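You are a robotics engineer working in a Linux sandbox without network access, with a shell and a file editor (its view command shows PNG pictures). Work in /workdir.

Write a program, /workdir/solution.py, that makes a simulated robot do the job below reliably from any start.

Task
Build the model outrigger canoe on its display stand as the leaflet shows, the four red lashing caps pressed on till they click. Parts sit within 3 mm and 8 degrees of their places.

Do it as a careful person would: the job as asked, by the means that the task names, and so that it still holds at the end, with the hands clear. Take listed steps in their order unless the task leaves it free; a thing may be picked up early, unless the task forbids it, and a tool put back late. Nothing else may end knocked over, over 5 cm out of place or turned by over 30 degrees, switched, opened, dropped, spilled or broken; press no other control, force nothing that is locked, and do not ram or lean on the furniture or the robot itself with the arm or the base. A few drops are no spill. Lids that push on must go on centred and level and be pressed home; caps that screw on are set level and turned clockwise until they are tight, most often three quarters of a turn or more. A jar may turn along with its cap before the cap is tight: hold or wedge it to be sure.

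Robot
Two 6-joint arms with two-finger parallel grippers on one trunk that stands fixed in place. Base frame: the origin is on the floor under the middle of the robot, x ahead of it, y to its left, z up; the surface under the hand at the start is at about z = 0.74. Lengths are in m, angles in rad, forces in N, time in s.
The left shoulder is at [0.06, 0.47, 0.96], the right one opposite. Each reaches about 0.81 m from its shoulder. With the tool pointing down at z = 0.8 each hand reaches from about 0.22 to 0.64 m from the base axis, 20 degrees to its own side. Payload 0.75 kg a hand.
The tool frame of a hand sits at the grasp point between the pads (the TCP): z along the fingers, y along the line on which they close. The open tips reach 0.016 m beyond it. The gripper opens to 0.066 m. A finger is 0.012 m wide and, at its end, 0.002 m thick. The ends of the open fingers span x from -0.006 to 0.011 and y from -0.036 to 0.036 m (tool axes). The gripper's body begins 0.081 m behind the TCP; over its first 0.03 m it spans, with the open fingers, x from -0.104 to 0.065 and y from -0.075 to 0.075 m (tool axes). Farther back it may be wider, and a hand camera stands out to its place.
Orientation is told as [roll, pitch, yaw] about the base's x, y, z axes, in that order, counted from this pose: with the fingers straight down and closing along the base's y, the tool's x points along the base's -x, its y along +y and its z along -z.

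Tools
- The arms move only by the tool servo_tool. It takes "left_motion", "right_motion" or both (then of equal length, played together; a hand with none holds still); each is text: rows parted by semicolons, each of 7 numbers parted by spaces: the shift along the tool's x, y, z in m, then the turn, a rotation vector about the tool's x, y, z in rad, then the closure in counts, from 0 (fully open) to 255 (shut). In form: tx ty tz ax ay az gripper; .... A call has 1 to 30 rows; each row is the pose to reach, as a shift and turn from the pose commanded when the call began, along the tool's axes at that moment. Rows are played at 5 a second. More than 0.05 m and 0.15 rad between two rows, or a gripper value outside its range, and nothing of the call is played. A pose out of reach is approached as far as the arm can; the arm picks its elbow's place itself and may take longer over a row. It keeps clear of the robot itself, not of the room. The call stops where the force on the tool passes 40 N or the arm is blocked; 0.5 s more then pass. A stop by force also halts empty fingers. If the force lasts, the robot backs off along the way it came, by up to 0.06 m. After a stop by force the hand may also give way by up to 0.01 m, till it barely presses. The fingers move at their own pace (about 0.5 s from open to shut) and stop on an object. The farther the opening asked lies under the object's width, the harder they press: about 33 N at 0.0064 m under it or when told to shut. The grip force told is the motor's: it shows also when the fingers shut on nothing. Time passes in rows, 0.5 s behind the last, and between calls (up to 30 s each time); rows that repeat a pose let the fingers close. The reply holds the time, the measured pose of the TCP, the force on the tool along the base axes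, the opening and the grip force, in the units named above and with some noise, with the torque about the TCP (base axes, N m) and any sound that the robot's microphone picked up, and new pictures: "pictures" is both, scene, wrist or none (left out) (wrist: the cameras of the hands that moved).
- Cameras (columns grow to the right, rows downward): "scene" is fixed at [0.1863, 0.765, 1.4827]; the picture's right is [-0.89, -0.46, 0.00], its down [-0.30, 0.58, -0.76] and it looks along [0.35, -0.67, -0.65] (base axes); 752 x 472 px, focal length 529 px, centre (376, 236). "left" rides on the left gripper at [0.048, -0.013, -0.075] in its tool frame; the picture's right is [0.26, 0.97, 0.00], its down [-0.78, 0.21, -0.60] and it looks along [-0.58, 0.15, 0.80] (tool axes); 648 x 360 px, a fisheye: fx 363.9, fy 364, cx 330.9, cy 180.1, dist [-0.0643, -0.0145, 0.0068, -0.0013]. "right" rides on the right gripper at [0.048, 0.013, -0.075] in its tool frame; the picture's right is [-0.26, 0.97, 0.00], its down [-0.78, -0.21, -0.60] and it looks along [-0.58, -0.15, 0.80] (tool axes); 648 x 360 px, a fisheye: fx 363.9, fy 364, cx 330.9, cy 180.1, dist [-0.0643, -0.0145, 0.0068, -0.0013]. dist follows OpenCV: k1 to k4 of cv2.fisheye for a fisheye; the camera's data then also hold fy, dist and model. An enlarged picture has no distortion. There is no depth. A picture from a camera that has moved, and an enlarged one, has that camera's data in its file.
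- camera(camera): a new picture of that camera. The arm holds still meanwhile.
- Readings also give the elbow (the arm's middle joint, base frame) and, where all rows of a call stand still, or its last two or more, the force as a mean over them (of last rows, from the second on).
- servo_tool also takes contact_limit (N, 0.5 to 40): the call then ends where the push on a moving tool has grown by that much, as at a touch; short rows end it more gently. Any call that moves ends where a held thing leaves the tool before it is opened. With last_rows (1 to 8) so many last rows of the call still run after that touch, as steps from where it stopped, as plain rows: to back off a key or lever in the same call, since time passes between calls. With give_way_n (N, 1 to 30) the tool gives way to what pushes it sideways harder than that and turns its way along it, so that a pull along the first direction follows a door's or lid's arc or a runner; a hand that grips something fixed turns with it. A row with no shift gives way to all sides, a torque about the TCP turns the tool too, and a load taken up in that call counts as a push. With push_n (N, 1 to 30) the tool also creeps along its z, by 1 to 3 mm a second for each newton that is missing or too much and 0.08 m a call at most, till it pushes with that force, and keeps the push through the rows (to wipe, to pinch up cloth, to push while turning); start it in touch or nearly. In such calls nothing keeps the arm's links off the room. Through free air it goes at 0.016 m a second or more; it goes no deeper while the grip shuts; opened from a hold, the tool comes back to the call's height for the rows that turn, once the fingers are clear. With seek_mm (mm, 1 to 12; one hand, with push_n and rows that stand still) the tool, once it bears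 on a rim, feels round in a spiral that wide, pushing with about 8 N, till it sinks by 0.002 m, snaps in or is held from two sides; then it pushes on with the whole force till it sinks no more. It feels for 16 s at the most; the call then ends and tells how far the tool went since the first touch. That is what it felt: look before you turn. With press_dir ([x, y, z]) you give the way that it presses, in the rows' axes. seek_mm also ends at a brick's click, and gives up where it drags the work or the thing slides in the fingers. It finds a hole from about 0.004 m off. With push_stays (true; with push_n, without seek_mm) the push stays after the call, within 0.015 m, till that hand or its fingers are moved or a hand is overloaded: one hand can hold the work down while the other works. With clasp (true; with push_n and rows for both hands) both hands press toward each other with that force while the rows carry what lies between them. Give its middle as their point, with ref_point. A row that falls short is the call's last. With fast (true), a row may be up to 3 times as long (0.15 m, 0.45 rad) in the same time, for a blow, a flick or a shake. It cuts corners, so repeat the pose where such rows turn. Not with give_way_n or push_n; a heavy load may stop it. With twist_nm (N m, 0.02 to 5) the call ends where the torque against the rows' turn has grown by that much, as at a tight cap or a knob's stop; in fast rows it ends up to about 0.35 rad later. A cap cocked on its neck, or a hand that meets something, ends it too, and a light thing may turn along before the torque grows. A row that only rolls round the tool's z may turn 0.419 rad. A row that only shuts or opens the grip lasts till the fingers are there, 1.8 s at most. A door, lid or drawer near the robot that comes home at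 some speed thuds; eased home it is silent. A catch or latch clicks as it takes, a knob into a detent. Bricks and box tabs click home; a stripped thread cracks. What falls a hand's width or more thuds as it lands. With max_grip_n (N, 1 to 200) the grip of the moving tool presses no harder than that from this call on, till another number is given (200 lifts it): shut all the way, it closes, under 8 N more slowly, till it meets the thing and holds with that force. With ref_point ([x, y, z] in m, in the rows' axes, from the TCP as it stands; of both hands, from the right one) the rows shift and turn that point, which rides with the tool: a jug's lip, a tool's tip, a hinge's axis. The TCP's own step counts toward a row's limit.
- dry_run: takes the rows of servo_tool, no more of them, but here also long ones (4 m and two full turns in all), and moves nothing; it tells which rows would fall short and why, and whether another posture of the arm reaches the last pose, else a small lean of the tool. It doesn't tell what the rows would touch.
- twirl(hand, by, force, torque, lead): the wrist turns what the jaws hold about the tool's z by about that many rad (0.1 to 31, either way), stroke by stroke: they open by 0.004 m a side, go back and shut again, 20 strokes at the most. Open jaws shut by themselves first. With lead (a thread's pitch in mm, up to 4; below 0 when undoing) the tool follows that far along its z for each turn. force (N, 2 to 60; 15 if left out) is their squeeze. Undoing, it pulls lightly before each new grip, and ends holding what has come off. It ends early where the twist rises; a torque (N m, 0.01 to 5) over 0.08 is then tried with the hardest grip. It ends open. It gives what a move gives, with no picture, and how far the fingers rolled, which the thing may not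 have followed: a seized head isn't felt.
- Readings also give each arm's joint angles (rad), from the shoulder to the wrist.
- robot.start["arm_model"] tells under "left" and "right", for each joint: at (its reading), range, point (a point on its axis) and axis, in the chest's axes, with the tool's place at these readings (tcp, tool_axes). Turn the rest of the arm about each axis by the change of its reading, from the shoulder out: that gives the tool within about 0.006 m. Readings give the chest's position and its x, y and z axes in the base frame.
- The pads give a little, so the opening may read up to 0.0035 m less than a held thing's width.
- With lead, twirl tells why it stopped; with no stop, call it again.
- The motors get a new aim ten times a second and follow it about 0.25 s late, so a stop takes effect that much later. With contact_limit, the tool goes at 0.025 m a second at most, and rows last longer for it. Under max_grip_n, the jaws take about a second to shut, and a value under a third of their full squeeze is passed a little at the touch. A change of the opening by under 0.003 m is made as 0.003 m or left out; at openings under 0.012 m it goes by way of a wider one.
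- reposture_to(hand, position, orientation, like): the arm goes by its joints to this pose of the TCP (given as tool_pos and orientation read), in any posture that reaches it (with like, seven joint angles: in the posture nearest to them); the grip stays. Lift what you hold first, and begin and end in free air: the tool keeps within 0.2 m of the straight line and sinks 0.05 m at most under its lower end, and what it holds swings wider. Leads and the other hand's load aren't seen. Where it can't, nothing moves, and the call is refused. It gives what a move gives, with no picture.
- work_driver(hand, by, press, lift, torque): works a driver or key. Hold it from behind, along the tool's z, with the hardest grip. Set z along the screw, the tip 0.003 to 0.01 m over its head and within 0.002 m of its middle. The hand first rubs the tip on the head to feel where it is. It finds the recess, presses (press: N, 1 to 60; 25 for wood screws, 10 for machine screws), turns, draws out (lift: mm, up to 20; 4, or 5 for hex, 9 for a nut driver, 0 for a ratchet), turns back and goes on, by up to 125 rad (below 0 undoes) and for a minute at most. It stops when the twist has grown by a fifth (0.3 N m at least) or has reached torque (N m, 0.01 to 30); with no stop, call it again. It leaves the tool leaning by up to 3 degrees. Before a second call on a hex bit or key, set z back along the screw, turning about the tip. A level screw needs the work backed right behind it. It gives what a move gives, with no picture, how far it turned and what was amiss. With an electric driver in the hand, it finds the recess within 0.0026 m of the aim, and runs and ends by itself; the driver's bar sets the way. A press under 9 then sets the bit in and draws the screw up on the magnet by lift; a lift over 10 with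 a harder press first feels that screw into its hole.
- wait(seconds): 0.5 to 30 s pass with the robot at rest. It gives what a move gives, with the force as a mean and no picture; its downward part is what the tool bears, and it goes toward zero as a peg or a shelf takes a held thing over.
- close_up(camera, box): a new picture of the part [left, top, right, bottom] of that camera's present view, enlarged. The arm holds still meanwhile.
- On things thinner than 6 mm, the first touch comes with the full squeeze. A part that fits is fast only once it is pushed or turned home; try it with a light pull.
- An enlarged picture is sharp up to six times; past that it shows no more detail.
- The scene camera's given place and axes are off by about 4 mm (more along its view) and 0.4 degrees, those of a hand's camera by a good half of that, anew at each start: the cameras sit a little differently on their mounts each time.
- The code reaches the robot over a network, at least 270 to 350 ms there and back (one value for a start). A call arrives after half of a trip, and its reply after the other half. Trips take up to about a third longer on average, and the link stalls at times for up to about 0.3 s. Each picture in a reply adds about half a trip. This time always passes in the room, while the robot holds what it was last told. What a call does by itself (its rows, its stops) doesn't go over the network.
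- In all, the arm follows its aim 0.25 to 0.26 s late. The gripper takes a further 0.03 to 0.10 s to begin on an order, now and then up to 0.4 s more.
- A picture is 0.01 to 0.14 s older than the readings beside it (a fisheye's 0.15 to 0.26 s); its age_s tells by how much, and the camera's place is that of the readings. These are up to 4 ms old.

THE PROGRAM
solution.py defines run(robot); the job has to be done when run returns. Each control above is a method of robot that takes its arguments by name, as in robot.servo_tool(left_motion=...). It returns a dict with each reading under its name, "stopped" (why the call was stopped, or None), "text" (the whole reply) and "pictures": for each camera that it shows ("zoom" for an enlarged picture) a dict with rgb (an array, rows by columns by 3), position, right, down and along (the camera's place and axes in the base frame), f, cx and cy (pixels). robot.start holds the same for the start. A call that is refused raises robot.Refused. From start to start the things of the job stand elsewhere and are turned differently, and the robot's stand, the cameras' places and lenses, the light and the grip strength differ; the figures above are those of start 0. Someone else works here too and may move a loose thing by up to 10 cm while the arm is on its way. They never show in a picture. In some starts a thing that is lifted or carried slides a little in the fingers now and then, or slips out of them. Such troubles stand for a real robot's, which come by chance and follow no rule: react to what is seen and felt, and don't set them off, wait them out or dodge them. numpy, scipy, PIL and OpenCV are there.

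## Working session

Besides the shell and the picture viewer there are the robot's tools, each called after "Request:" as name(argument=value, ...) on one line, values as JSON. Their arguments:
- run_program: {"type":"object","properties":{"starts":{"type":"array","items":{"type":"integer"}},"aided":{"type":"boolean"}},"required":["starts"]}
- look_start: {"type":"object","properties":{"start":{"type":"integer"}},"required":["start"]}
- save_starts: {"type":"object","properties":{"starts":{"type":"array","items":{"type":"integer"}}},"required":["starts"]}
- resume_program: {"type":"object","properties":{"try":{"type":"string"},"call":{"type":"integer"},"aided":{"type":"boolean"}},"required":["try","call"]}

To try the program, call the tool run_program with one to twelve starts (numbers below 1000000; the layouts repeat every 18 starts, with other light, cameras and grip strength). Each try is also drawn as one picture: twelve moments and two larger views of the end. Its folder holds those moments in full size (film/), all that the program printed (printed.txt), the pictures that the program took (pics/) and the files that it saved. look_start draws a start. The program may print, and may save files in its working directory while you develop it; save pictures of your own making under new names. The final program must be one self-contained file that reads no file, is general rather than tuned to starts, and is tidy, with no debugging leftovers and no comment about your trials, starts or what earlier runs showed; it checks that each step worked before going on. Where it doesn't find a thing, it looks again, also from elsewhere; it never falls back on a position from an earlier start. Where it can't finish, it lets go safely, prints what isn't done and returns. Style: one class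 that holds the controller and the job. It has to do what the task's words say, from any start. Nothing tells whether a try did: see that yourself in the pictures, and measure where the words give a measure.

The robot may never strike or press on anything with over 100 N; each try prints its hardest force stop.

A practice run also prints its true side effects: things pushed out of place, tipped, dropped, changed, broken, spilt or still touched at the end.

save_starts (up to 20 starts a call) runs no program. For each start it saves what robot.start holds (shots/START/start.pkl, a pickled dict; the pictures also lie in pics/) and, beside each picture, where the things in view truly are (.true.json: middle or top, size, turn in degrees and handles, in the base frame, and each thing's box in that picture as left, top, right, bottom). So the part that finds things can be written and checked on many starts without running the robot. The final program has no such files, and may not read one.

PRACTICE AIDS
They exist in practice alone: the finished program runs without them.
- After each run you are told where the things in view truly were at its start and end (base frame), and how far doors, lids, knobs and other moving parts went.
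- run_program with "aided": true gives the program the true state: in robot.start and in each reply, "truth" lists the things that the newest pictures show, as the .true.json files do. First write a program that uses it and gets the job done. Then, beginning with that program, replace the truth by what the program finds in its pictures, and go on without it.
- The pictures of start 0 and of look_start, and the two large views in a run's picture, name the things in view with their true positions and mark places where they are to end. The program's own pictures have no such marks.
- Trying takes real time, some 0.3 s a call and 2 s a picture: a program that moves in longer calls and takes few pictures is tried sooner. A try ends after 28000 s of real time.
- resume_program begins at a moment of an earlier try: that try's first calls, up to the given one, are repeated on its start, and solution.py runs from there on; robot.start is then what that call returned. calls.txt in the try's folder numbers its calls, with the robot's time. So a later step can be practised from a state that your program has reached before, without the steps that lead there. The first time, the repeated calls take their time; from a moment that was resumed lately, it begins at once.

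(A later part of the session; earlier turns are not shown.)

Request:
run_program(starts=[108,109,110,111,112,113,114,115])

```text
start 108: the program ran to its end; ended at 2029 s after 1181 calls; force stops 0; side effects: none; picture: runs/059_start108/film.png
truly, at the start (base frame, m): canoe display stand middle [0.597, 0.037, 0.758], turned -78.0 degrees; canoe hull middle [0.36, -0.023, 0.769], turned -95.0 degrees; outrigger float middle [0.438, 0.028, 0.769], turned -91.0 degrees; outrigger boom middle [0.458, -0.419, 0.749], turned 173.0 degrees; outrigger boom middle [0.627, -0.251, 0.749], turned -101.0 degrees; canoe seat middle [0.63, -0.196, 0.751], turned 64.0 degrees; canoe seat middle [0.368, -0.351, 0.751], turned 56.0 degrees; canoe seat middle [0.672, -0.402, 0.751], turned -95.0 degrees; bamboo platform middle [0.652, -0.534, 0.749], turned -31.0 degrees; tiki figure middle [0.46, 0.272, 0.764], turned -43.0 degrees; little drum middle [0.367, 0.38, 0.755], turned 145.0 degrees; carved prow middle [0.384, 0.266, 0.746], turned 66.0 degrees; tall stern post middle [0.51, 0.412, 0.791], turned -90.0 degrees; paddle middle [0.435, 0.4, 0.799], turned -90.0 degrees; paddle middle [0.435, 0.32, 0.799], turned -90.0 degrees; large beige sail middle [0.61, 0.393, 0.873], turned -90.0 degrees
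truly, at the end (base frame, m): canoe display stand middle [0.395, 0.028, 0.758], turned -87.0 degrees; canoe hull middle [0.448, 0.031, 0.791], turned -87.0 degrees; outrigger float middle [0.333, 0.026, 0.791], turned -87.0 degrees; outrigger boom middle [0.394, -0.057, 0.811], turned 92.0 degrees; outrigger boom middle [0.386, 0.113, 0.811], turned 93.0 degrees; canoe seat middle [0.445, 0.077, 0.799], turned 93.0 degrees; canoe seat middle [0.45, -0.015, 0.799], turned -87.0 degrees; canoe seat middle [0.447, 0.031, 0.799], turned 93.0 degrees; bamboo platform middle [0.39, 0.028, 0.821], turned 93.0 degrees; tiki figure middle [0.389, 0.064, 0.845], turned -87.0 degrees; little drum middle [0.391, -0.008, 0.836], turned 88.0 degrees; carved prow middle [0.437, 0.237, 0.809], turned -87.0 degrees; tall stern post middle [0.457, -0.161, 0.833], turned -87.0 degrees; paddle middle [0.396, -0.1, 0.809], turned -86.0 degrees; paddle middle [0.383, 0.155, 0.809], turned 93.0 degrees; large beige sail middle [0.443, 0.111, 0.915], turned -87.0 degrees
The canoe is built.
not done [] cpu 239 real 2722 ['415128']

start 109: the program ran to its end; ended at 2191 s after 1173 calls; force stops 3, the hardest at 45 N; side effects: none; picture: runs/059_start109/film.png
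truly, at the start (base frame, m): canoe display stand middle [0.642, 0.091, 0.758], turned -95.0 degrees; canoe hull middle [0.408, 0.067, 0.769], turned -93.0 degrees; outrigger float middle [0.484, 0.117, 0.769], turned -95.0 degrees; outrigger boom middle [0.711, -0.241, 0.749], turned -73.0 degrees; outrigger boom middle [0.448, -0.477, 0.749], turned 56.0 degrees; canoe seat middle [0.527, -0.167, 0.751], turned -110.0 degrees; canoe seat middle [0.441, -0.214, 0.751], turned -1.0 degrees; canoe seat middle [0.424, -0.309, 0.751], turned -173.0 degrees; bamboo platform middle [0.662, -0.443, 0.749], turned 148.0 degrees; tiki figure middle [0.603, 0.391, 0.764], turned 85.0 degrees; little drum middle [0.403, 0.512, 0.755], turned 40.0 degrees; carved prow middle [0.563, 0.315, 0.763], turned -90.0 degrees; tall stern post middle [0.56, 0.462, 0.791], turned -90.0 degrees; paddle middle [0.485, 0.45, 0.799], turned -90.0 degrees; paddle middle [0.485, 0.37, 0.799], turned -90.0 degrees; large beige sail middle [0.66, 0.443, 0.873], turned -90.0 degrees
truly, at the end (base frame, m): canoe display stand middle [0.461, 0.004, 0.758], turned -88.0 degrees; canoe hull middle [0.516, 0.006, 0.791], turned -88.0 degrees; outrigger float middle [0.4, 0.002, 0.791], turned -88.0 degrees; outrigger boom middle [0.455, 0.089, 0.811], turned 92.0 degrees; outrigger boom middle [0.461, -0.08, 0.811], turned -88.0 degrees; canoe seat middle [0.516, 0.006, 0.799], turned -88.0 degrees; canoe seat middle [0.518, -0.039, 0.799], turned 92.0 degrees; canoe seat middle [0.515, 0.052, 0.799], turned 92.0 degrees; bamboo platform middle [0.458, 0.004, 0.821], turned -88.0 degrees; tiki figure middle [0.457, 0.04, 0.845], turned -87.0 degrees; little drum middle [0.459, -0.031, 0.836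], turned -10.0 degrees; carved prow middle [0.509, 0.212, 0.809], turned -88.0 degrees; tall stern post middle [0.523, -0.186, 0.833], turned -88.0 degrees; paddle middle [0.46, -0.124, 0.809], turned -88.0 degrees; paddle middle [0.45, 0.132, 0.809], turned -88.0 degrees; large beige sail middle [0.514, 0.087, 0.915], turned -88.0 degrees
The canoe is built.
not done [] cpu 244 real 2768 ['412644']

start 110: the program ran to its end; ended at 2167 s after 1195 calls; force stops 3, the hardest at 40 N; side effects: none; picture: runs/059_start110/film.png
truly, at the start (base frame, m): canoe display stand middle [0.567, 0.05, 0.758], turned -90.0 degrees; canoe hull middle [0.359, 0.063, 0.769], turned 91.0 degrees; outrigger float middle [0.431, 0.082, 0.769], turned -90.0 degrees; outrigger boom middle [0.575, -0.213, 0.749], turned -83.0 degrees; outrigger boom middle [0.559, -0.259, 0.749], turned -94.0 degrees; canoe seat middle [0.693, -0.2, 0.751], turned -146.0 degrees; canoe seat middle [0.385, -0.295, 0.751], turned 6.0 degrees; canoe seat middle [0.577, -0.156, 0.751], turned 123.0 degrees; bamboo platform middle [0.519, -0.486, 0.749], turned 25.0 degrees; tiki figure middle [0.596, 0.23, 0.764], turned -164.0 degrees; little drum middle [0.684, 0.31, 0.755], turned -43.0 degrees; carved prow middle [0.336, 0.328, 0.746], turned -85.0 degrees; tall stern post middle [0.51, 0.462, 0.791], turned -90.0 degrees; paddle middle [0.435, 0.45, 0.799], turned -90.0 degrees; paddle middle [0.435, 0.37, 0.799], turned -90.0 degrees; large beige sail middle [0.61, 0.443, 0.873], turned -90.0 degrees
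truly, at the end (base frame, m): canoe display stand middle [0.389, 0.024, 0.758], turned -92.0 degrees; canoe hull middle [0.442, 0.022, 0.791], turned -92.0 degrees; outrigger float middle [0.327, 0.026, 0.791], turned -92.0 degrees; outrigger boom middle [0.388, 0.109, 0.811], turned 88.0 degrees; outrigger boom middle [0.381, -0.061, 0.811], turned -92.0 degrees; canoe seat middle [0.444, 0.068, 0.799], turned -93.0 degrees; canoe seat middle [0.44, -0.024, 0.799], turned -93.0 degrees; canoe seat middle [0.442, 0.022, 0.799], turned -92.0 degrees; bamboo platform middle [0.385, 0.024, 0.821], turned 88.0 degrees; tiki figure middle [0.386, 0.06, 0.845], turned -91.0 degrees; little drum middle [0.383, -0.012, 0.836], turned -29.0 degrees; carved prow middle [0.451, 0.227, 0.809], turned -92.0 degrees; tall stern post middle [0.434, -0.171, 0.833], turned -92.0 degrees; paddle middle [0.389, 0.152, 0.809], turned 88.0 degrees; paddle middle [0.379, -0.104, 0.809], turned -92.0 degrees; large beige sail middle [0.445, 0.102, 0.915], turned -92.0 degrees
At 235 s: the left hand was stopped: stopped in row 5 (left hand): the held thing left the tool; the commanded pose is now the measured one
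At 294 s: the right hand was stopped: stopped in row 5 (right hand): the force on the tool passed its limit at 40 N (the readings are from after the stop); the commanded pose is now the measured one
At 337 s: the right hand was stopped: stopped in row 5 (right hand): the force on the tool passed its limit at 40 N (the readings are from after the stop); the commanded pose is now the measured one
At 381 s: the right hand was stopped: stopped in row 5 (right hand): the force on the tool passed its limit at 40 N (the readings are from after the stop); the commanded pose is now the measured one
At 1933 s: the large_sail does not sit right
The canoe is built.
not done [] cpu 253 real 2748 ['413900']

start 111: the program ran to its end; ended at 3199 s after 1202 calls; force stops 0; side effects: none; picture: runs/059_start111/film.png
truly, at the start (base frame, m): canoe display stand middle [0.577, 0.109, 0.758], turned -98.0 degrees; canoe hull middle [0.368, 0.1, 0.769], turned -90.0 degrees; outrigger float middle [0.432, 0.1, 0.769], turned -86.0 degrees; outrigger boom middle [0.534, -0.158, 0.749], turned -98.0 degrees; outrigger boom middle [0.657, -0.235, 0.749], turned -84.0 degrees; canoe seat middle [0.38, -0.253, 0.751], turned -76.0 degrees; canoe seat middle [0.395, -0.439, 0.751], turned 6.0 degrees; canoe seat middle [0.682, -0.152, 0.751], turned 67.0 degrees; bamboo platform middle [0.614, -0.37, 0.753], turned 33.0 degrees; tiki figure middle [0.38, 0.562, 0.764], turned -90.0 degrees; little drum middle [0.305, 0.268, 0.755], turned 92.0 degrees; carved prow middle [0.551, 0.402, 0.746], turned -114.0 degrees; tall stern post middle [0.51, 0.512, 0.791], turned -90.0 degrees; paddle middle [0.435, 0.5, 0.799], turned -90.0 degrees; paddle middle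 [0.435, 0.42, 0.799], turned -90.0 degrees; large beige sail middle [0.61, 0.493, 0.873], turned -90.0 degrees
truly, at the end (base frame, m): canoe display stand middle [0.559, 0.147, 0.758], turned -111.0 degrees; canoe hull middle [0.131, 0.166, 0.075], turned 154.0 degrees; outrigger float middle [0.433, 0.052, 0.75], turned -87.0 degrees; outrigger boom middle [0.457, -0.42, 0.749], turned -141.0 degrees; outrigger boom middle [0.657, -0.235, 0.749], turned -84.0 degrees; canoe seat middle [0.38, -0.253, 0.751], turned -76.0 degrees; canoe seat middle [0.395, -0.439, 0.751], turned 6.0 degrees; canoe seat middle [0.682, -0.152, 0.751], turned 67.0 degrees; bamboo platform middle [0.614, -0.37, 0.753], turned 33.0 degrees; tiki figure middle [0.38, 0.562, 0.764], turned -90.0 degrees; little drum middle [0.305, 0.268, 0.755], turned 92.0 degrees; carved prow middle [0.551, 0.402, 0.746], turned -114.0 degrees; tall stern post middle [0.51, 0.512, 0.791], turned -90.0 degrees; paddle middle [0.422, -0.107, 0.744], turned 50.0 degrees; paddle middle [0.392, 0.011, 0.744], turned -179.0 degrees; large beige sail middle [0.61, 0.493, 0.873], turned -90.0 degrees
s gone
At 3164 s: the hull is gone
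At 3164 s: the hull is gone
At 3164 s: the hull is gone
At 3164 s: the hull is gone
At 3164 s: the hull is gone
At 3164 s: the hull is gone
At 3164 s: the hull is gone
At 3164 s: the hull is gone
At 3164 s: the hull is gone
At 3164 s: no way to take the float
At 3164 s: no way to take the float
At 3164 s: no way to take the float
At 3164 s: no way to take the float
At 3164 s: no way to take the float
At 3164 s: no way to take the float
At 3164 s: no way to take the float
At 3164 s: no way to take the float
At 3164 s: no way to take the float
At 3164 s: no way to take the float
At 3164 s: no way to take the float
At 3164 s: no way to take the float
At 3164 s: no way to take the float
At 3164 s: no way to take the float
At 3164 s: no way to take the float
At 3164 s: no way to take the float
At 3164 s: no way to take the float
At 3164 s: no way to take the float
At 3164 s: no way to take the float
At 3164 s: no way to take the float
At 3164 s: no way to take the float
At 3164 s: no way to take the float
At 3164 s: no way to take the float
At 3164 s: no way to take the float
At 3164 s: no way to take the float
At 3164 s: no way to take the float
At 3164 s: no way to take the float
At 3164 s: no way to take the float
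At 3164 s: the hull is gone
At 3164 s: the hull is gone
At 3164 s: the hull is gone
At 3164 s: the hull is gone
At 3164 s: the hull is gone
At 3164 s: the hull is gone
At 3164 s: the hull is gone
At 3164 s: the hull is gone
At 3164 s: the hull is gone
At 3164 s: the hull is gone
At 3164 s: the hull is gone
At 3164 s: the hull is gone
At 3164 s: no way to take the float
At 3164 s: no way to take the float
At 3164 s: no way to take the float
At 3164 s: no way to take the float
At 3164 s: no way to take the float
At 3164 s: no way to take the float
At 3164 s: no way to take the float
At 3164 s: no way to take the float
At 3164 s: no way to take the float
At 3164 s: no way to take the float
At 3164 s: no way to take the float
At 3164 s: no way to take the float
At 3164 s: no way to take the float
At 3164 s: no way to take the float
At 3164 s: no way to take the float
At 3164 s: no way to take the float
Not done: float, hull, seat, seat, seat, boom, boom, cap, cap, cap, cap, platform, tiki, drum, prow, stern, paddle, paddle, large_sail, small_sail, click of a cap, click of a cap, click of a cap, click of a cap
not done [1, 2, 3, 4, 5, 6, 7, 8, 9, 10, 11, 12, 13, 14, 15, 16, 17, 18, 19, 20] cpu 728 real 3737 ['407464']

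start 112: the program ran to its end; ended at 2113 s after 1155 calls; force stops 0; side effects: none; picture: runs/059_start112/film.png
truly, at the start (base frame, m): canoe display stand middle [0.518, 0.05, 0.758], turned -90.0 degrees; canoe hull middle [0.317, 0.033, 0.769], turned -87.0 degrees; outrigger float middle [0.383, 0.076, 0.769], turned -91.0 degrees; outrigger boom middle [0.344, -0.452, 0.749], turned 105.0 degrees; outrigger boom middle [0.593, -0.148, 0.749], turned 71.0 degrees; canoe seat middle [0.425, -0.268, 0.751], turned -16.0 degrees; canoe seat middle [0.319, -0.254, 0.751], turned 146.0 degrees; canoe seat middle [0.404, -0.341, 0.751], turned -107.0 degrees; bamboo platform middle [0.531, -0.435, 0.753], turned -66.0 degrees; tiki figure middle [0.43, 0.246, 0.764], turned -78.0 degrees; little drum middle [0.305, 0.273, 0.755], turned 162.0 degrees; carved prow middle [0.515, 0.229, 0.746], turned 158.0 degrees; tall stern post middle [0.46, 0.462, 0.791], turned -90.0 degrees; paddle middle [0.385, 0.45, 0.799], turned -90.0 degrees; paddle middle [0.385, 0.37, 0.799], turned -90.0 degrees; large beige sail middle [0.56, 0.443, 0.873], turned -90.0 degrees
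truly, at the end (base frame, m): canoe display stand middle [0.382, 0.007, 0.758], turned -86.0 degrees; canoe hull middle [0.436, 0.01, 0.791], turned -87.0 degrees; outrigger float middle [0.32, 0.003, 0.791], turned -86.0 degrees; outrigger boom middle [0.383, -0.077, 0.811], turned -86.0 degrees; outrigger boom middle [0.372, 0.092, 0.811], turned -86.0 degrees; canoe seat middle [0.438, -0.035, 0.799], turned -86.0 degrees; canoe seat middle [0.433, 0.057, 0.799], turned 93.0 degrees; canoe seat middle [0.436, 0.011, 0.799], turned -87.0 degrees; bamboo platform middle [0.377, 0.007, 0.821], turned 94.0 degrees; tiki figure middle [0.375, 0.043, 0.845], turned -84.0 degrees; little drum middle [0.38, -0.028, 0.836], turned -33.0 degrees; carved prow middle [0.424, 0.216, 0.809], turned -87.0 degrees; tall stern post middle [0.447, -0.182, 0.833], turned -87.0 degrees; paddle middle [0.382, -0.125, 0.809], turned -94.0 degrees; paddle middle [0.369, 0.135, 0.809], turned 94.0 degrees; large beige sail middle [0.431, 0.091, 0.915], turned -87.0 degrees
At 1522 s: the left hand was stopped: stopped in row 5 (left hand): the held thing left the tool; the commanded pose is now the measured one
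At 1774 s: found no large_sail
The canoe is built.
not done [] cpu 305 real 2623 ['389556']

start 113: the program ran to its end; ended at 1446 s after 770 calls; force stops 0; side effects: none; picture: runs/059_start113/film.png
truly, at the start (base frame, m): canoe display stand middle [0.665, 0.178, 0.758], turned -5.0 degrees; canoe hull middle [0.369, 0.139, 0.769], turned -93.0 degrees; outrigger float middle [0.446, 0.17, 0.769], turned -92.0 degrees; outrigger boom middle [0.66, -0.055, 0.749], turned 72.0 degrees; outrigger boom middle [0.606, -0.234, 0.749], turned -99.0 degrees; canoe seat middle [0.558, -0.147, 0.751], turned 113.0 degrees; canoe seat middle [0.401, -0.169, 0.751], turned 63.0 degrees; canoe seat middle [0.517, -0.368, 0.751], turned -121.0 degrees; bamboo platform middle [0.598, -0.302, 0.756], turned 1.0 degrees; tiki figure middle [0.479, 0.386, 0.764], turned -34.0 degrees; little drum middle [0.346, 0.466, 0.755], turned 163.0 degrees; carved prow middle [0.671, 0.48, 0.746], turned -141.0 degrees; tall stern post middle [0.51, 0.512, 0.791], turned -90.0 degrees; paddle middle [0.435, 0.5, 0.799], turned -90.0 degrees; paddle middle [0.435, 0.42, 0.799], turned -90.0 degrees; large beige sail middle [0.61, 0.493, 0.873], turned -90.0 degrees
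truly, at the end (base frame, m): canoe display stand middle [0.403, 0.025, 0.758], turned -52.0 degrees; canoe hull middle [0.581, -0.03, 0.769], turned -63.0 degrees; outrigger float middle [0.354, -0.014, 0.791], turned -51.0 degrees; outrigger boom middle [0.59, -0.441, 0.749], turned 116.0 degrees; outrigger boom middle [0.606, -0.234, 0.749], turned -99.0 degrees; canoe seat middle [0.558, -0.147, 0.751], turned 113.0 degrees; canoe seat middle [0.446, -0.444, 0.751], turned 122.0 degrees; canoe seat middle [0.517, -0.368, 0.751], turned -121.0 degrees; bamboo platform middle [0.598, -0.302, 0.756], turned 1.0 degrees; tiki figure middle [0.479, 0.386, 0.764], turned -34.0 degrees; little drum middle [0.346, 0.466, 0.755], turned 163.0 degrees; carved prow middle [0.671, 0.48, 0.746], turned -141.0 degrees; tall stern post middle [0.51, 0.512, 0.791], turned -90.0 degrees; paddle middle [0.323, 0.123, 0.809], turned 128.0 degrees; paddle middle [0.477, -0.083, 0.809], turned 131.0 degrees; large beige sail middle [0.61, 0.493, 0.873], turned -90.0 degrees
left the tool; the commanded pose is now the measured one
At 552 s: the left hand was stopped: stopped in row 23 (left hand): the held thing left the tool; the commanded pose is now the measured one
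At 582 s: the left hand was stopped: stopped in row 30 (left hand): the held thing left the tool; the commanded pose is now the measured one
At 585 s: the left hand was stopped: stopped in row 4 (left hand): the held thing left the tool; the commanded pose is now the measured one
At 616 s: the left hand was stopped: stopped in row 20 (left hand): the held thing left the tool; the commanded pose is now the measured one
At 649 s: the left hand was stopped: stopped in row 23 (left hand): the held thing left the tool; the commanded pose is now the measured one
At 775 s: the left hand was stopped: stopped in row 29 (left hand): the held thing left the tool; the commanded pose is now the measured one
At 819 s: the left hand was stopped: stopped in row 10 (left hand): the held thing left the tool; the commanded pose is now the measured one
At 822 s: the left hand was stopped: stopped in row 4 (left hand): the held thing left the tool; the commanded pose is now the measured one
At 840 s: the float has left its place
At 878 s: no place to put the hull down
At 878 s: no place to put the hull down
At 878 s: no place to put the hull down
At 905 s: the hull is not where it was
At 1236 s: the paddle does not sit right
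At 1358 s: no way to take the hull
At 1358 s: no way to take the hull
At 1358 s: no way to take the hull
At 1358 s: no way to take the hull
At 1358 s: no way to take the hull
At 1358 s: no way to take the hull
At 1358 s: no way to take the hull
At 1358 s: no way to take the hull
At 1358 s: no way to take the hull
At 1358 s: no way to take the hull
At 1358 s: no way to take the hull
At 1358 s: no way to take the hull
At 1393 s: no way to take the hull
At 1393 s: no way to take the hull
At 1393 s: no way to take the hull
At 1393 s: no way to take the hull
At 1393 s: no way to take the hull
At 1393 s: no way to take the hull
At 1393 s: no way to take the hull
At 1393 s: no way to take the hull
At 1393 s: no way to take the hull
At 1393 s: no way to take the hull
At 1393 s: no way to take the hull
At 1393 s: no way to take the hull
Not done: hull, seat, seat, seat, boom, boom, cap, cap, platform, tiki, drum, prow, stern, large_sail, small_sail, click of a cap, click of a cap
not done [2, 3, 4, 5, 6, 7, 8, 9, 12, 13, 14, 15, 16, 19, 20] cpu 206 real 1753 ['303076']

start 114: the program ran to its end; ended at 2107 s after 1204 calls; force stops 0; side effects: none; picture: runs/059_start114/film.png
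truly, at the start (base frame, m): canoe display stand middle [0.491, 0.002, 0.758], turned -89.0 degrees; canoe hull middle [0.278, -0.103, 0.769], turned -91.0 degrees; outrigger float middle [0.34, 0.006, 0.769], turned -92.0 degrees; outrigger boom middle [0.438, -0.253, 0.749], turned 92.0 degrees; outrigger boom middle [0.551, -0.314, 0.749], turned -71.0 degrees; canoe seat middle [0.407, -0.204, 0.751], turned 64.0 degrees; canoe seat middle [0.308, -0.369, 0.751], turned -78.0 degrees; canoe seat middle [0.309, -0.438, 0.751], turned 90.0 degrees; bamboo platform middle [0.557, -0.461, 0.754], turned -93.0 degrees; tiki figure middle [0.431, 0.226, 0.764], turned -106.0 degrees; little drum middle [0.56, 0.305, 0.755], turned -178.0 degrees; carved prow middle [0.396, 0.52, 0.746], turned 170.0 degrees; tall stern post middle [0.41, 0.412, 0.791], turned -90.0 degrees; paddle middle [0.335, 0.4, 0.799], turned -90.0 degrees; paddle middle [0.335, 0.32, 0.799], turned -90.0 degrees; large beige sail middle [0.51, 0.393, 0.873], turned -90.0 degrees
truly, at the end (base frame, m): canoe display stand middle [0.391, -0.007, 0.758], turned -88.0 degrees; canoe hull middle [0.444, -0.005, 0.791], turned 92.0 degrees; outrigger float middle [0.329, -0.009, 0.791], turned -88.0 degrees; outrigger boom middle [0.39, -0.092, 0.811], turned 93.0 degrees; outrigger boom middle [0.384, 0.078, 0.811], turned -87.0 degrees; canoe seat middle [0.446, -0.05, 0.799], turned -88.0 degrees; canoe seat middle [0.442, 0.041, 0.799], turned -88.0 degrees; canoe seat middle [0.444, -0.004, 0.799], turned 92.0 degrees; bamboo platform middle [0.386, -0.007, 0.821], turned -88.0 degrees; tiki figure middle [0.385, 0.029, 0.845], turned -88.0 degrees; little drum middle [0.387, -0.043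, 0.836], turned 92.0 degrees; carved prow middle [0.436, 0.201, 0.809], turned -88.0 degrees; tall stern post middle [0.452, -0.197, 0.833], turned -88.0 degrees; paddle middle [0.381, 0.121, 0.809], turned 93.0 degrees; paddle middle [0.389, -0.131, 0.809], turned 92.0 degrees; large beige sail middle [0.441, 0.076, 0.915], turned -88.0 degrees
The canoe is built.
not done [] cpu 248 real 2685 ['393828']

start 115: the program ran to its end; ended at 2036 s after 1121 calls; force stops 0; side effects: none; picture: runs/059_start115/film.png
truly, at the start (base frame, m): canoe display stand middle [0.536, 0.015, 0.758], turned -94.0 degrees; canoe hull middle [0.318, 0.0, 0.769], turned -90.0 degrees; outrigger float middle [0.384, 0.029, 0.769], turned -89.0 degrees; outrigger boom middle [0.597, -0.255, 0.749], turned -70.0 degrees; outrigger boom middle [0.593, -0.348, 0.749], turned 112.0 degrees; canoe seat middle [0.372, -0.286, 0.751], turned -140.0 degrees; canoe seat middle [0.399, -0.192, 0.751], turned 139.0 degrees; canoe seat middle [0.363, -0.363, 0.751], turned -172.0 degrees; bamboo platform middle [0.492, -0.456, 0.749], turned -175.0 degrees; tiki figure middle [0.504, 0.455, 0.764], turned -160.0 degrees; little drum middle [0.322, 0.366, 0.755], turned -172.0 degrees; carved prow middle [0.259, 0.121, 0.746], turned 95.0 degrees; tall stern post middle [0.46, 0.412, 0.791], turned -90.0 degrees; paddle middle [0.385, 0.4, 0.799], turned -90.0 degrees; paddle middle [0.385, 0.32, 0.799], turned -90.0 degrees; large beige sail middle [0.56, 0.393, 0.873], turned -90.0 degrees
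truly, at the end (base frame, m): canoe display stand middle [0.387, -0.003, 0.758], turned -88.0 degrees; canoe hull middle [0.441, -0.001, 0.791], turned -87.0 degrees; outrigger float middle [0.326, -0.006, 0.791], turned -87.0 degrees; outrigger boom middle [0.38, 0.082, 0.811], turned 93.0 degrees; outrigger boom middle [0.388, -0.088, 0.811], turned 93.0 degrees; canoe seat middle [0.439, 0.046, 0.799], turned -87.0 degrees; canoe seat middle [0.443, -0.047, 0.799], turned -88.0 degrees; canoe seat middle [0.441, -0.001, 0.799], turned 93.0 degrees; bamboo platform middle [0.383, -0.004, 0.821], turned 93.0 degrees; tiki figure middle [0.382, 0.032, 0.845], turned -86.0 degrees; little drum middle [0.385, -0.039, 0.836], turned 133.0 degrees; carved prow middle [0.432, 0.205, 0.809], turned -87.0 degrees; tall stern post middle [0.45, -0.193, 0.833], turned -87.0 degrees; paddle middle [0.387, -0.131, 0.809], turned 91.0 degrees; paddle middle [0.377, 0.124, 0.809], turned -87.0 degrees; large beige sail middle [0.438, 0.08, 0.915], turned -87.0 degrees
At 1188 s: the prow is not where it was
The canoe is built.
not done [] cpu 266 real 2624 ['392272']
```

```bash
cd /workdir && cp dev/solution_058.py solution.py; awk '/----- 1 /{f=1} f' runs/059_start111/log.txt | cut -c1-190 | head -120
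```

```text
[91 148s] ----- 1 float
[91 148s] plan 1.03 left [0. 0. 9.] [-0.208  0.    -0.978] None
[93 153s]   sighted float [0.701]
[95 156s]   sighted float [0.793 0.839 0.786]
[97 159s] grip float left 19.4 20.6
   !! 99 servo_tool {'stopped in row 4 (left hand)': 'the held thing left the tool; the commanded pose is now the measured one', 'stopped': 'stopped in row 4 (left hand): the held thing left
[99 164s] SETBACK Setback('the left hand was stopped: stopped in row 4 (left hand): the held thing left the tool; the commanded pose is now the measured one')
[101 166s] examine [454. 106. 748.] ['float']
[104 169s]   try float [0.451 0.934 1.   ]
[105 169s] confirm left float [np.float64(0.52), np.float64(0.48)] False
[105 169s] examine [517. 100. 748.] ['float']
[108 178s] examine [504.  25. 748.] ['float']
[109 178s]   try float [0.448 0.835 0.859]
[110 178s] confirm scene float [np.float64(0.57), np.float64(0.5)] False
[112 187s]   try float [0.462 0.948 1.   ]
[113 187s] confirm left float [np.float64(0.51), np.float64(0.59)] [496. 101. 755.]
[116 195s]   REGAIN float [0.53] [0.47] [  0.4   4.5   0.1  -8.7  26.9 -19.9]
[116 195s] recheck float True True
[116 195s] rake float right 0.105 0.10704059806699455
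[116 195s] plan 3.44 left [ 0.  0. 50.] [ 0.951  0.    -0.309] handover
[119 216s]   sighted paddle [0.704]
[121 219s]   sighted paddle [0.539 0.846 0.725]
[124 224s] grip paddle left 5.7 6.4
[131 241s]   REGAIN paddle [0.65 0.63] [0.73 0.68] [   0.     0.1    0.8   -0.1   -1.7 -257.4]
[133 251s]   sighted paddle [0.669]
[135 253s]   sighted paddle [0.582 0.771 0.851]
[137 257s] grip paddle right 3.2 4.2
[141 266s] plan 0.00 right [ 0.  0. 88.] [ 0.  0. -1.] None
[144 280s]   sighted float [0.505]
[147 292s] park paddle
[147 292s] plan 2.21 right [ 0.  0. 88.] [ 0.  0. -1.] handover
[152 312s]   REGAIN paddle [0.72 0.6 ] [0.68 0.61] [  -0.9   -0.8   -2.1    1.6 -291.5    3.5]
[154 316s]   sighted paddle [0.69  0.8   0.766]
[156 320s] grip paddle left 5.7 6.4
[160 330s] plan 0.01 left [ 0.  0. 50.] [-0.    -0.995 -0.105] None
[162 334s]   sighted paddle [0.659]
[167 341s]   sighted paddle [0.654]
[167 341s] SETBACK Setback('the float has been drawn nearer')
[167 341s] examine [448.  63. 748.] ['float']
[170 345s]   try float [0.698 0.834 1.   ]
[171 345s] confirm left float [np.float64(0.67), np.float64(0.69)] [487. 101. 753.]
[171 345s] rake float right 0.105 0.11325985433043774
[171 345s] plan 2.17 left [ 0.  0. 50.] [-0.    -0.995 -0.105] handover
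[173 356s]   sighted paddle [0.662]
[175 359s]   sighted paddle [0.668 0.852 0.773]
[177 362s] grip paddle left 5.7 6.4
[182 374s]   REGAIN paddle [0.7  0.68] [0.71 0.7 ] [ 0.8 -0.3  0.2  0.9 25.5 82.3]
[185 384s]   sighted paddle [0.687]
[187 387s]   sighted paddle [0.72  0.779 0.803]
[189 391s] grip paddle right 3.2 4.2
[194 408s] plan 0.00 right [ 0.  0. 88.] [ 0.  0. -1.] None
[197 419s]   sighted float [0.66]
[200 431s] park paddle
[200 431s] plan 2.21 right [ 0.  0. 88.] [ 0.  0. -1.] handover
[205 452s]   REGAIN paddle [0.21 0.37] [0.7  0.68] [   1.6    0.7   -0.5    4.5 -513.    -8.7]
[207 458s]   sighted paddle [0.709 0.85  0.751]
[209 462s] grip paddle left 5.7 6.4
[213 471s] plan 0.01 left [ 0.  0. 50.] [-0.    -0.995 -0.105] None
[215 476s]   sighted paddle [0.647]
[220 484s]   sighted paddle [0.645]
[220 484s] SETBACK Setback('the float has been drawn nearer')
[220 484s] examine [442.  53. 748.] ['float']
[221 484s]   try float [0.558 0.838 0.828]
[222 484s] confirm scene float [np.float64(0.62), np.float64(0.59)] [483.  96. 751.]
[224 490s] recheck float True True
[224 490s] rake float right 0.105 0.1173234544435477
[224 490s] plan 2.23 left [ 0.  0. 50.] [0.    0.995 0.105] handover
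[226 502s]   sighted paddle [0.679]
[228 504s]   sighted paddle [0.661 0.821 0.76 ]
[230 508s] grip paddle left 5.6 6.4
[235 521s]   REGAIN paddle [0.66 0.61] [0.64 0.61] [ -1.3   0.8   1.7  -3.1 -11.8 -86.6]
[238 535s]   sighted paddle [0.614]
[240 538s]   sighted paddle [0.698 0.769 0.775]
[242 541s] grip paddle right 3.4 4.2
[246 551s] plan 0.00 right [ 0.  0. 88.] [ 0.  0. -1.] None
[249 565s]   sighted float [0.565]
[252 577s] ASTRAY right [-0.004 -0.005 -0.018]
[252 577s] park paddle
[252 577s] plan 2.17 right [ 0.  0. 88.] [ 0.  0. -1.] handover
[258 598s]   REGAIN paddle [0.73 0.67] [0.71 0.67] [   0.8    1.4   -0.1    8.7 -323.9  -11.1]
[260 602s]   sighted paddle [0.699 0.787 0.734]
[265 610s] grip paddle left 5.7 6.4
[269 619s] plan 0.01 left [ 0.  0. 50.] [ 0.     0.995 -0.105] None
[271 624s]   sighted paddle [0.646]
[276 632s]   sighted paddle [0.643]
[276 632s] SETBACK Setback('the float has been drawn nearer')
[276 632s] examine [439.  47. 748.] ['float']
[277 632s]   try float [0.656 0.814 0.812]
[278 632s] confirm scene float [np.float64(0.7), np.float64(0.68)] [480.  95. 751.]
[280 642s] recheck float True True
[280 642s] rake float right 0.105 0.11730070507684008
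[280 642s] plan 2.22 left [ 0.  0. 50.] [0.    0.995 0.105] handover
[282 653s]   sighted paddle [0.688]
[284 656s]   sighted paddle [0.682 0.859 0.768]
[287 661s] grip paddle left 5.6 6.4
[293 677s]   REGAIN paddle [0.75 0.63] [0.72 0.62] [  -0.8    0.5    2.1    0.2    2.  -191.4]
[295 684s]   sighted paddle [0.645]
[297 686s]   sighted paddle [0.684 0.758 0.837]
[300 692s] grip paddle right 3.4 4.2
[304 701s] plan 0.00 right [ 0.  0. 88.] [ 0.  0. -1.] None
[307 710s]   sighted float [0.662]
[310 722s] park paddle
[310 722s] plan 2.17 right [ 0.  0. 88.] [ 0.  0. -1.] handover
[315 742s]   REGAIN paddle [0.3  0.45] [0.71 0.7 ] [   2.9    0.5    1.1    0.7 -394.8    3.3]
[317 747s]   sighted paddle [0.654 0.804 0.746]
[320 752s] grip paddle left 5.7 6.4
[324 761s] plan 0.01 left [ 0.  0. 50.] [-0.    -0.995 -0.105] None
[326 765s]   sighted paddle [0.665]
[331 773s]   sighted paddle [0.672]
[331 773s] SETBACK Setback('the float has been drawn nearer')
[331 773s] examine [439.  47. 748.] ['float']
[332 773s]   try float [0.652 0.879 0.828]
[333 773s] confirm scene float [np.float64(0.67), np.float64(0.64)] [480.  94. 751.]
[335 781s] recheck float True True
[335 781s] rake float right 0.105 0.11718667010693114
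[335 781s] plan 2.19 left [ 0.  0. 50.] [-0.    -0.995 -0.105] handover
[337 793s]   sighted paddle [0.667]
[339 796s]   sighted paddle [0.675 0.866 0.763]
[341 800s] grip paddle left 5.7 6.4
[346 810s]   REGAIN paddle [0.57 0.65] [0.59 0.66] [-2.8 -0.9  0.9  8.5 -6.  45. ]
```

```bash
cd /workdir && awk '/----- 1 /{f=1} f' runs/059_start113/log.txt | grep -v "sighted\|  try \|examine\|!!\|  down\|trimmed" | cut -c1-150 | head -150; for s in 108 109 110 112 114 115; do echo $s; grep "skew\|haul\|grip prow" runs/059_start$s/log.txt | tail -12 | cut -c1-130; done
```

```text
[82 143s] ----- 1 float
[82 143s] drag 7.51 -> 7.22 at 0.94
[89 157s] grip stand left 56.8 56.4
[94 168s] plan 1.76 left [0. 0. 9.] [-0.588  0.    -0.809] None
[100 178s] grip float left 19.6 20.6
[106 197s]   REGAIN float [0.83 0.71] [0.8 0.7] [ 0.5  1.1  0.6  7.  -2.9 -1.9]
[108 197s]   insp [0.74 0.67] [0.74 0.48] rel [-1.5  2.7 27.5 -0.6  0.6  0.1] [-43.6   0.2 -11.1]
[112 202s]   insp [0.71 0.59] [0.76 0.5 ] rel [-1.4  1.  12.3  0.   0.4  0.2] [-43.7   0.2 -11.2]
[120 216s]   wiggle 1 [ 1.3 -1.2  4.6 -0.3 -0.1 -0.1] 4.7
[121 220s]   wiggle 1.8 [ 1.3 -1.3  4.6 -0.2 -0.2  0.2] 4.8
[122 223s]   wiggle 2.6 [ 0.8 -1.4  4.6 -0.1 -0.3 -0.1] 4.8
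[124 223s]   insp [0.72 0.55] [0.72 0.49] rel [ 1.1 -1.6  5.5 -0.8  0.1 -0.2] [-43.1   0.1 -12.1]
[126 229s]   wiggle 1 [ 1.1 -0.3  5.7 -0.1 -0.  -0.1] 5.7
[127 232s]   wiggle 1.8 [ 1.1 -0.3  5.6 -0.1 -0.2  0.3] 5.8
[128 236s]   wiggle 2.6 [-0.2 -1.3  1.6 -0.1 -0.  -0.1] 1.6
[133 240s]   insp [0.76 0.62] [0.77 0.55] rel [-0.1 -0.3  0.4 -1.2 -0.  -0.1] [-50.1 -61.5  21.7]
[133 240s] ----- 2 hull
[133 240s] park cap
[133 240s] plan 4.79 left [0.  0.  9.5] [ 0.407  0.    -0.914] relay
[143 270s] grip cap left 13.8 15.6
[152 289s] plan 0.18 right [0.  0.  9.5] [ 0.407  0.    -0.914] None
[161 308s] grip cap right 14.0 15.6
[169 322s] park boom
[169 322s] plan 1.28 right [ 0. 52.  6.] [ 0.    -0.743 -0.669] None
[175 337s] grip boom right 14.0 14.2
[183 354s] park seat
[183 354s] plan 0.00 right [ 0.  0. 14.] [ 0.  0. -1.] None
[192 372s] grip seat right 13.0 14.0
[200 384s] plan 1.39 right [23.  0. 25.] [-0.588  0.    -0.809] None
[208 402s] grip hull right 45.8 45.5
[210 410s] drag 12.00 -> 0.00 at 0.94
[217 423s] grip stand left 56.8 56.4
[218 427s] SETBACK Setback('the left hand was stopped: stopped in row 13 (left hand): the held thing left the tool; the commanded pose is now the meas
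[224 433s] confirm left stand [np.float64(0.69), np.float64(0.68)] [610. 107. 757.]
[224 433s] recheck float
[227 439s]   insp [0.73 0.55] [0.75 0.81] rel [-1.  -0.6  0.4 -0.3 -0.   0. ] [-51.  -61.9  21.7]
[227 439s] drag 10.00 -> 0.05 at 0.94
[233 451s] grip stand left 56.8 56.4
[234 455s] SETBACK Setback('the left hand was stopped: stopped in row 14 (left hand): the held thing left the tool; the commanded pose is now the meas
[238 458s] confirm scene stand [np.float64(0.73), np.float64(0.72)] [595.  66. 758.]
[240 463s] recheck stand True True
[240 463s] recheck float
[243 466s]   insp [0.76 0.55] [0.77 0.83] rel [-1.6 -0.7 -0.2 -0.1  0.1  0.2] [-51.6 -62.1  21.2]
[243 466s] drag 8.56 -> 0.08 at 0.94
[249 477s] grip stand left 56.8 56.4
[250 483s] SETBACK Setback('the left hand was stopped: stopped in row 21 (left hand): the held thing left the tool; the commanded pose is now the meas
[256 491s] confirm left stand [np.float64(0.75), np.float64(0.73)] [564.  36. 758.]
[256 491s] recheck float
[259 499s]   insp [0.75 0.59] [0.75 0.69] rel [-0.6 -0.  -0.3  0.2 -0.1 -0.2] [-50.6 -61.1  20.9]
[259 499s] drag 8.02 -> 0.34 at 0.94
[265 510s] grip stand left 56.8 56.4
[266 515s] SETBACK Setback('the left hand was stopped: stopped in row 17 (left hand): the held thing left the tool; the commanded pose is now the meas
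[272 524s] confirm left stand [np.float64(0.71), np.float64(0.69)] [548.  16. 758.]
[272 524s] recheck float
[276 534s]   insp [0.81 0.66] [0.81 0.78] rel [-0.   0.4 -0.6  0.5  0.2 -0.3] [-50.  -60.6  20.9]
[276 534s] drag 7.09 -> 0.69 at 0.94
[282 546s] grip stand left 56.8 56.4
[283 552s] SETBACK Setback('the left hand was stopped: stopped in row 23 (left hand): the held thing left the tool; the commanded pose is now the meas
[289 558s] confirm left stand [np.float64(0.73), np.float64(0.68)] [522.  19. 757.]
[289 558s] recheck float
[292 563s]   insp [0.75 0.6 ] [0.82 0.87] rel [-0.4  1.2 -0.2  0.5  0.6 -0.3] [-50.4 -59.8  21.7]
[292 563s] drag 5.95 -> 0.19 at 0.94
[299 575s] grip stand left 56.8 56.4
[300 582s] SETBACK Setback('the left hand was stopped: stopped in row 30 (left hand): the held thing left the tool; the commanded pose is now the meas
[302 585s] SETBACK Setback('the left hand was stopped: stopped in row 4 (left hand): the held thing left the tool; the commanded pose is now the measu
[304 585s] confirm scene stand [np.float64(0.72), np.float64(0.69)] [443.  21. 758.]
[307 591s] recheck stand True True
[307 591s] recheck float
[310 597s]   insp [0.82 0.64] [0.82 0.72] rel [-0.1  1.5 -0.9  0.7  0.1 -0.3] [-50.1 -59.5  20.4]
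[310 597s] drag 5.07 -> 0.00 at 0.94
[316 610s] grip stand left 56.8 56.4
[317 616s] SETBACK Setback('the left hand was stopped: stopped in row 20 (left hand): the held thing left the tool; the commanded pose is now the meas
[321 618s] confirm scene stand [np.float64(0.73), np.float64(0.68)] [395.  42. 758.]
[324 628s] recheck stand True True
[324 628s] recheck float
[327 633s]   insp [0.8  0.54] [0.76 0.77] rel [-0.8  1.2  0.7  0.4  0.  -0.3] [-50.8 -59.8  22.1]
[327 633s] drag 3.06 -> 0.01 at 0.94
[333 643s] grip stand left 56.8 56.4
[334 649s] SETBACK Setback('the left hand was stopped: stopped in row 23 (left hand): the held thing left the tool; the commanded pose is now the meas
[340 655s] confirm left stand [np.float64(0.68), np.float64(0.67)] [311.  -9. 758.]
[340 655s] recheck float
[344 667s]   insp [0.82 0.66] [nan nan] rel [2.9 0.5 3.9 1.3 0.2 0.7] [-47.1 -61.4  25.3]
[353 687s] plan 0.06 right [0. 0. 9.] [ 0.  0. -1.] None
[359 699s] grip float right 19.6 20.6
[365 706s]   REGAIN float [0.74 0.71] [0.72 0.72] [ 1.3  0.1 -0.3  5.1  5.9  1.4]
[367 706s]   insp [0.75 0.7 ] [0.71 0.66] rel [ 0.3  0.1 31.9  0.1  0.6  0.2] [52.4  0.3 19.8]
[370 711s]   insp [0.71 0.71] [0.75 0.61] rel [-0.4 -0.1 31.  -0.1  0.7  0.2] [52.6  0.3 19.7]
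[374 715s]   insp [0.73 0.72] [0.77 0.63] rel [ 0.   0.1 16.2 -0.   0.1 -0.1] [52.6  0.4 19.7]
[382 723s]   insp [0.76 0.68] [0.77 0.53] rel [ 0.7  0.3 -0.1  0.1  0.1 -0. ] [52.7  0.4 19.4]
[386 728s]   insp [0.77 0.66] [0.78 0.53] rel [ 0.6  0.3  0.   0.3  0.2 -0. ] [-49.4 -60.9  21.5]
[386 728s] plan 0.61 right [ 0.  0. 25.] [ 0.407  0.    -0.914] None
[392 742s] grip hull right 46.8 45.5
[395 755s] drag 9.86 -> 0.01 at 0.94
[402 768s] grip stand left 56.8 56.4
[403 775s] SETBACK Setback('the left hand was stopped: stopped in row 29 (left hand): the held thing left the tool; the commanded pose is now the meas
[409 780s] confirm left stand [np.float64(0.69), np.float64(0.66)] [305. -13. 758.]
[409 780s] recheck float
[413 792s]   insp [0.74 0.66] [nan nan] rel [ 2.9  0.7 -0.7  0.5  0.5 -0.9] [-47.1 -59.8  21.1]
[413 792s] drag 10.05 -> 0.01 at 0.94
[420 809s] grip stand left 56.8 56.4
[422 819s] SETBACK Setback('the left hand was stopped: stopped in row 10 (left hand): the held thing left the tool; the commanded pose is now the meas
[424 822s] SETBACK Setback('the left hand was stopped: stopped in row 4 (left hand): the held thing left the tool; the commanded pose is now the measu
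[424 822s] ----- 10 cap
[424 822s] recheck float
[428 827s]   insp [0.09 0.11] [nan nan] rel [ 2.9  0.7 -0.7  0.5  0.5 -0.9] [-47.1 -59.8  21.1]
[430 827s]   REGAIN float [0.23 0.38] [0.27 0.38] [-0. -0. -0. -0. -0. -0.]
[433 833s]   insp [0.21 0.17] [nan nan] rel [ 2.9  0.7 -0.7  0.5  0.5 -0.9] [-47.1 -59.8  21.1]
[435 833s]   REGAIN float [0.43 0.38] [0.35 0.38] [-0. -0. -0. -0. -0. -0.]
[438 840s]   insp [0.16 0.17] [nan nan] rel [ 2.9  0.7 -0.7  0.5  0.5 -0.9] [-47.1 -59.8  21.1]
[440 840s]   REGAIN float [0.27 0.38] [0.29 0.38] [-0. -0. -0. -0. -0. -0.]
[440 840s] SETBACK Setback('the float has left its place')
[445 854s] confirm left stand [np.float64(0.67), np.float64(0.65)] [403.  22. 758.]
[446 854s] confirm left float [np.float64(0.48), np.float64(0.52)] False
[449 867s] recheck stand True True
[454 873s] confirm left float [np.float64(0.6), np.float64(0.67)] [356. -15. 792.]
[456 878s] recheck float True True
[456 878s] SETBACK Setback('no place to put the hull down')
[456 878s] SETBACK Setback('no place to put the hull down')
[456 878s] SETBACK Setback('no place to put the hull down')
[466 905s]   REGAIN hull [0.2] [0.36] [0. 0. 0. 0. 0. 0.]
[466 905s] SETBACK Setback('the hull is not where it was')
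[486 957s] confirm right hull [np.float64(0.24), np.float64(0.51)] False
[488 957s] confirm scene hull [np.float64(0.12), np.float64(0.74)] [584. -38. 764.]
[490 967s] recheck hull True True
[490 967s] plan 0.06 right [0. 0. 9.] [ 0.  0. -1.] None
[496 979s] grip float right 19.6 20.6
[501 988s]   REGAIN float [0.77 0.72] [0.77 0.72] [ 0.2  0.1 -0.3  3.5  2.   0.1]
[503 988s]   insp [0.79 0.62] [0.72 0.66] rel [ 0.1 -1.  30.4  0.2  0.1  0.2] [54.5  0.2 19.2]
[506 995s]   insp [0.77 0.61] [0.73 0.53] rel [ 0.3 -1.4 29.7  0.   0.   0. ] [54.3  0.1 19.3]
[510 999s]   insp [0.75 0.75] [0.7  0.53] rel [ 0.2 -0.5 15.6  0.2  0.  -0.2] [54.2  0.1 19.4]
[517 1011s]   wiggle 1 [-0.   0.2  3.5  0.2 -0.1  0. ] 3.6
[518 1013s]   wiggle 1.8 [ 0.  -0.4  0.9  0.  -0.  -0.2] 1.0
[520 1013s]   insp [0.76 0.7 ] [0.73 0.57] rel [ 0.8 -0.5  1.5  0.  -0.2 -0.3] [53.6  0.2 19.2]
[525 1019s]   insp [0.8  0.66] [0.76 0.55] rel [ 1.3 -0.8 -0.5  0.6 -0.  -0.2] [-48.7 -61.8  20.8]
[525 1019s] plan 0.06 right [0.  0.  9.5] [ 0.  0. -1.] None
[532 1032s] grip cap right 13.6 15.6
[538 1045s]   insp [0.79 0.73] [0.71 0.73] rel [ 0.4 -2.  25.6 -1.3  0.4 -0.1] [ 2.8 -0.  21.3]
[542 1049s]   insp [0.79 0.74] [0.72 0.7 ] rel [-0.3 -0.3 13.1 -0.   0.  -0. ] [ 2.8 -0.  21.3]
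[550 1058s]   insp [0.8  0.74] [0.75 0.57] rel [ 0.   0.7  0.4  0.2 -0.2 -0.4] [ 3.  0. 21.]
[554 1062s]   insp [0.85 0.68] [0.79 0.72] rel [-0.8  0.4  0.6 -1.5 -0.3 -0.3] [ 85.8 -62.3  71.5]
[554 1062s] ----- 11 cap
[554 1062s] plan 0.12 right [0.  0.  9.5] [ 0.208  0.    -0.978] None
[564 1083s] grip cap right 13.6 15.6
[570 1100s]   insp [0.82 0.77] [0.78 0.71] rel [ 1.2 -2.4 22.2 -0.4 -1.6  0.4] [ 1.6 -0.1 20.4]
[574 1104s]   insp [0.82 0.77] [0.47 0.71] rel [ 0.2 -0.6 12.4 -0.4  0.   0. ] [ 1.6 -0.1 20.4]
[576 1104s]   REGAIN cap [0.83 0.77] [0.82 0.77] [ 0.6 -0.3 -2.5 -1.5 -4.2  0.6]
[578 1104s]   insp [0.83 0.76] [0.75 0.72] rel [ 1.  -1.3  9.1 -0.6 -0.1  0.1] [ 0.5 -0.4 22.7]
[585 1115s]   insp [0.83 0.76] [0.81 0.7 ] rel [-0.8  0.6  3.  -0.1  0.1 -0.4] [ 1.4 -0.2 20.7]
[590 1121s]   insp [0.86 0.84] [0.81 0.75] rel [-0.5  0.1  0.3 -1.2 -0.8 -0.3] [-83.9 -62.6  71.2]
[607 1152s]   press right 4.8 [ 1.4 -0.1  0.3] [1.0, -0.3, 10.8]
108
[799 1410s] grip prow left 10.9 11.6
[1128 1942s]   skew [0.67 0.77 0.77] [-0.6 -1.  -0.6 -0.3  0.3 -0.7]
[1137 1956s] grip prow left 10.9 11.6
[1138 1956s]   skew [0.68 0.78 0.75] [-0.4 -1.  -0.3 -0.4  0.3 -0.7]
[1139 1958s]    haul [0. 0. 0.] [-0.9  0.2  0.5]
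[1140 1959s]    haul [-0.6  0.1  0. ] [ 1.1 -0.1  0.4]
[1141 1960s]    haul [0.1 0.1 0. ] [-0.6  0.1 -0.7]
[1142 1960s]   skew [0.68 0.76 0.74] [-0.4 -1.6 -0.1 -0.4  0.3 -0.3]
[1143 1962s]    haul [0. 0. 0.] [-0.8 -0.  -0.3]
[1144 1963s]    haul [-0.6 -0.   0. ] [ 0.1  0.1 -1.4]
[1145 1963s]   skew [0.66 0.77 0.8 ] [-0.2 -1.6 -0.1 -0.2  0.3 -0.1]
[1148 1967s]   skew [0.67 0.78 0.8 ] [-0.5 -1.6 -0.3 -0.3  0.2 -0.1]
109
[802 1538s] grip prow left 11.0 11.6
[1139 2133s]   skew [0.62 0.78 0.81] [-1.2  0.8 -0.4 -0.6  0.1 -0.4]
110
[788 1478s] grip prow left 11.7 11.5
[798 1500s] grip prow right 11.3 11.6
[814 1537s] grip prow left 10.9 11.6
[1146 2085s]   skew [0.69 0.76 0.76] [ 0.2 -0.5  0.  -0.4  0.1  0.7]
[1152 2095s] grip prow left 10.9 11.6
[1153 2095s]   skew [0.67 0.81 0.79] [ 0.3 -0.4  0.2 -0.5  0.   0.7]
[1154 2097s]    haul [0. 0. 0.] [ 0.8  0.1 -0.2]
[1155 2098s]    haul [0.6 0.1 0. ] [-1.   0.2 -0.2]
[1156 2099s]    haul [-0.1  0.2  0. ] [-0.1 -0.3 -0.4]
[1157 2099s]   skew [0.69 0.78 0.79] [ 0.3 -1.1  0.3 -0.3  0.1 -0.1]
[1160 2104s]   skew [0.67 0.77 0.79] [ 0.  -1.2  0.2 -0.3  0.1 -0.1]
112
[676 1189s] grip prow left 11.5 11.5
[686 1212s] grip prow right 10.7 11.6
[698 1239s] grip prow left 10.7 11.6
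[1122 2061s]   skew [0.61 0.7  0.71] [ 0.1 -0.8  0.1 -0.5  0.  -0.2]
114
[766 1384s] grip prow left 12.1 11.5
[775 1403s] grip prow right 11.1 11.6
[788 1440s] grip prow left 10.9 11.6
[1163 2051s]   skew [0.67 0.75 0.81] [-0.5 -1.6  0.3 -0.2  0.1  0.3]
115
[727 1373s] grip prow left 12.1 11.5
[737 1393s] grip prow right 10.9 11.6
[750 1428s] grip prow left 10.9 11.6
[1088 1974s]   skew [0.69 0.81 0.79] [-0.7 -0.4 -0.6 -0.4 -0.1  0.3]
```

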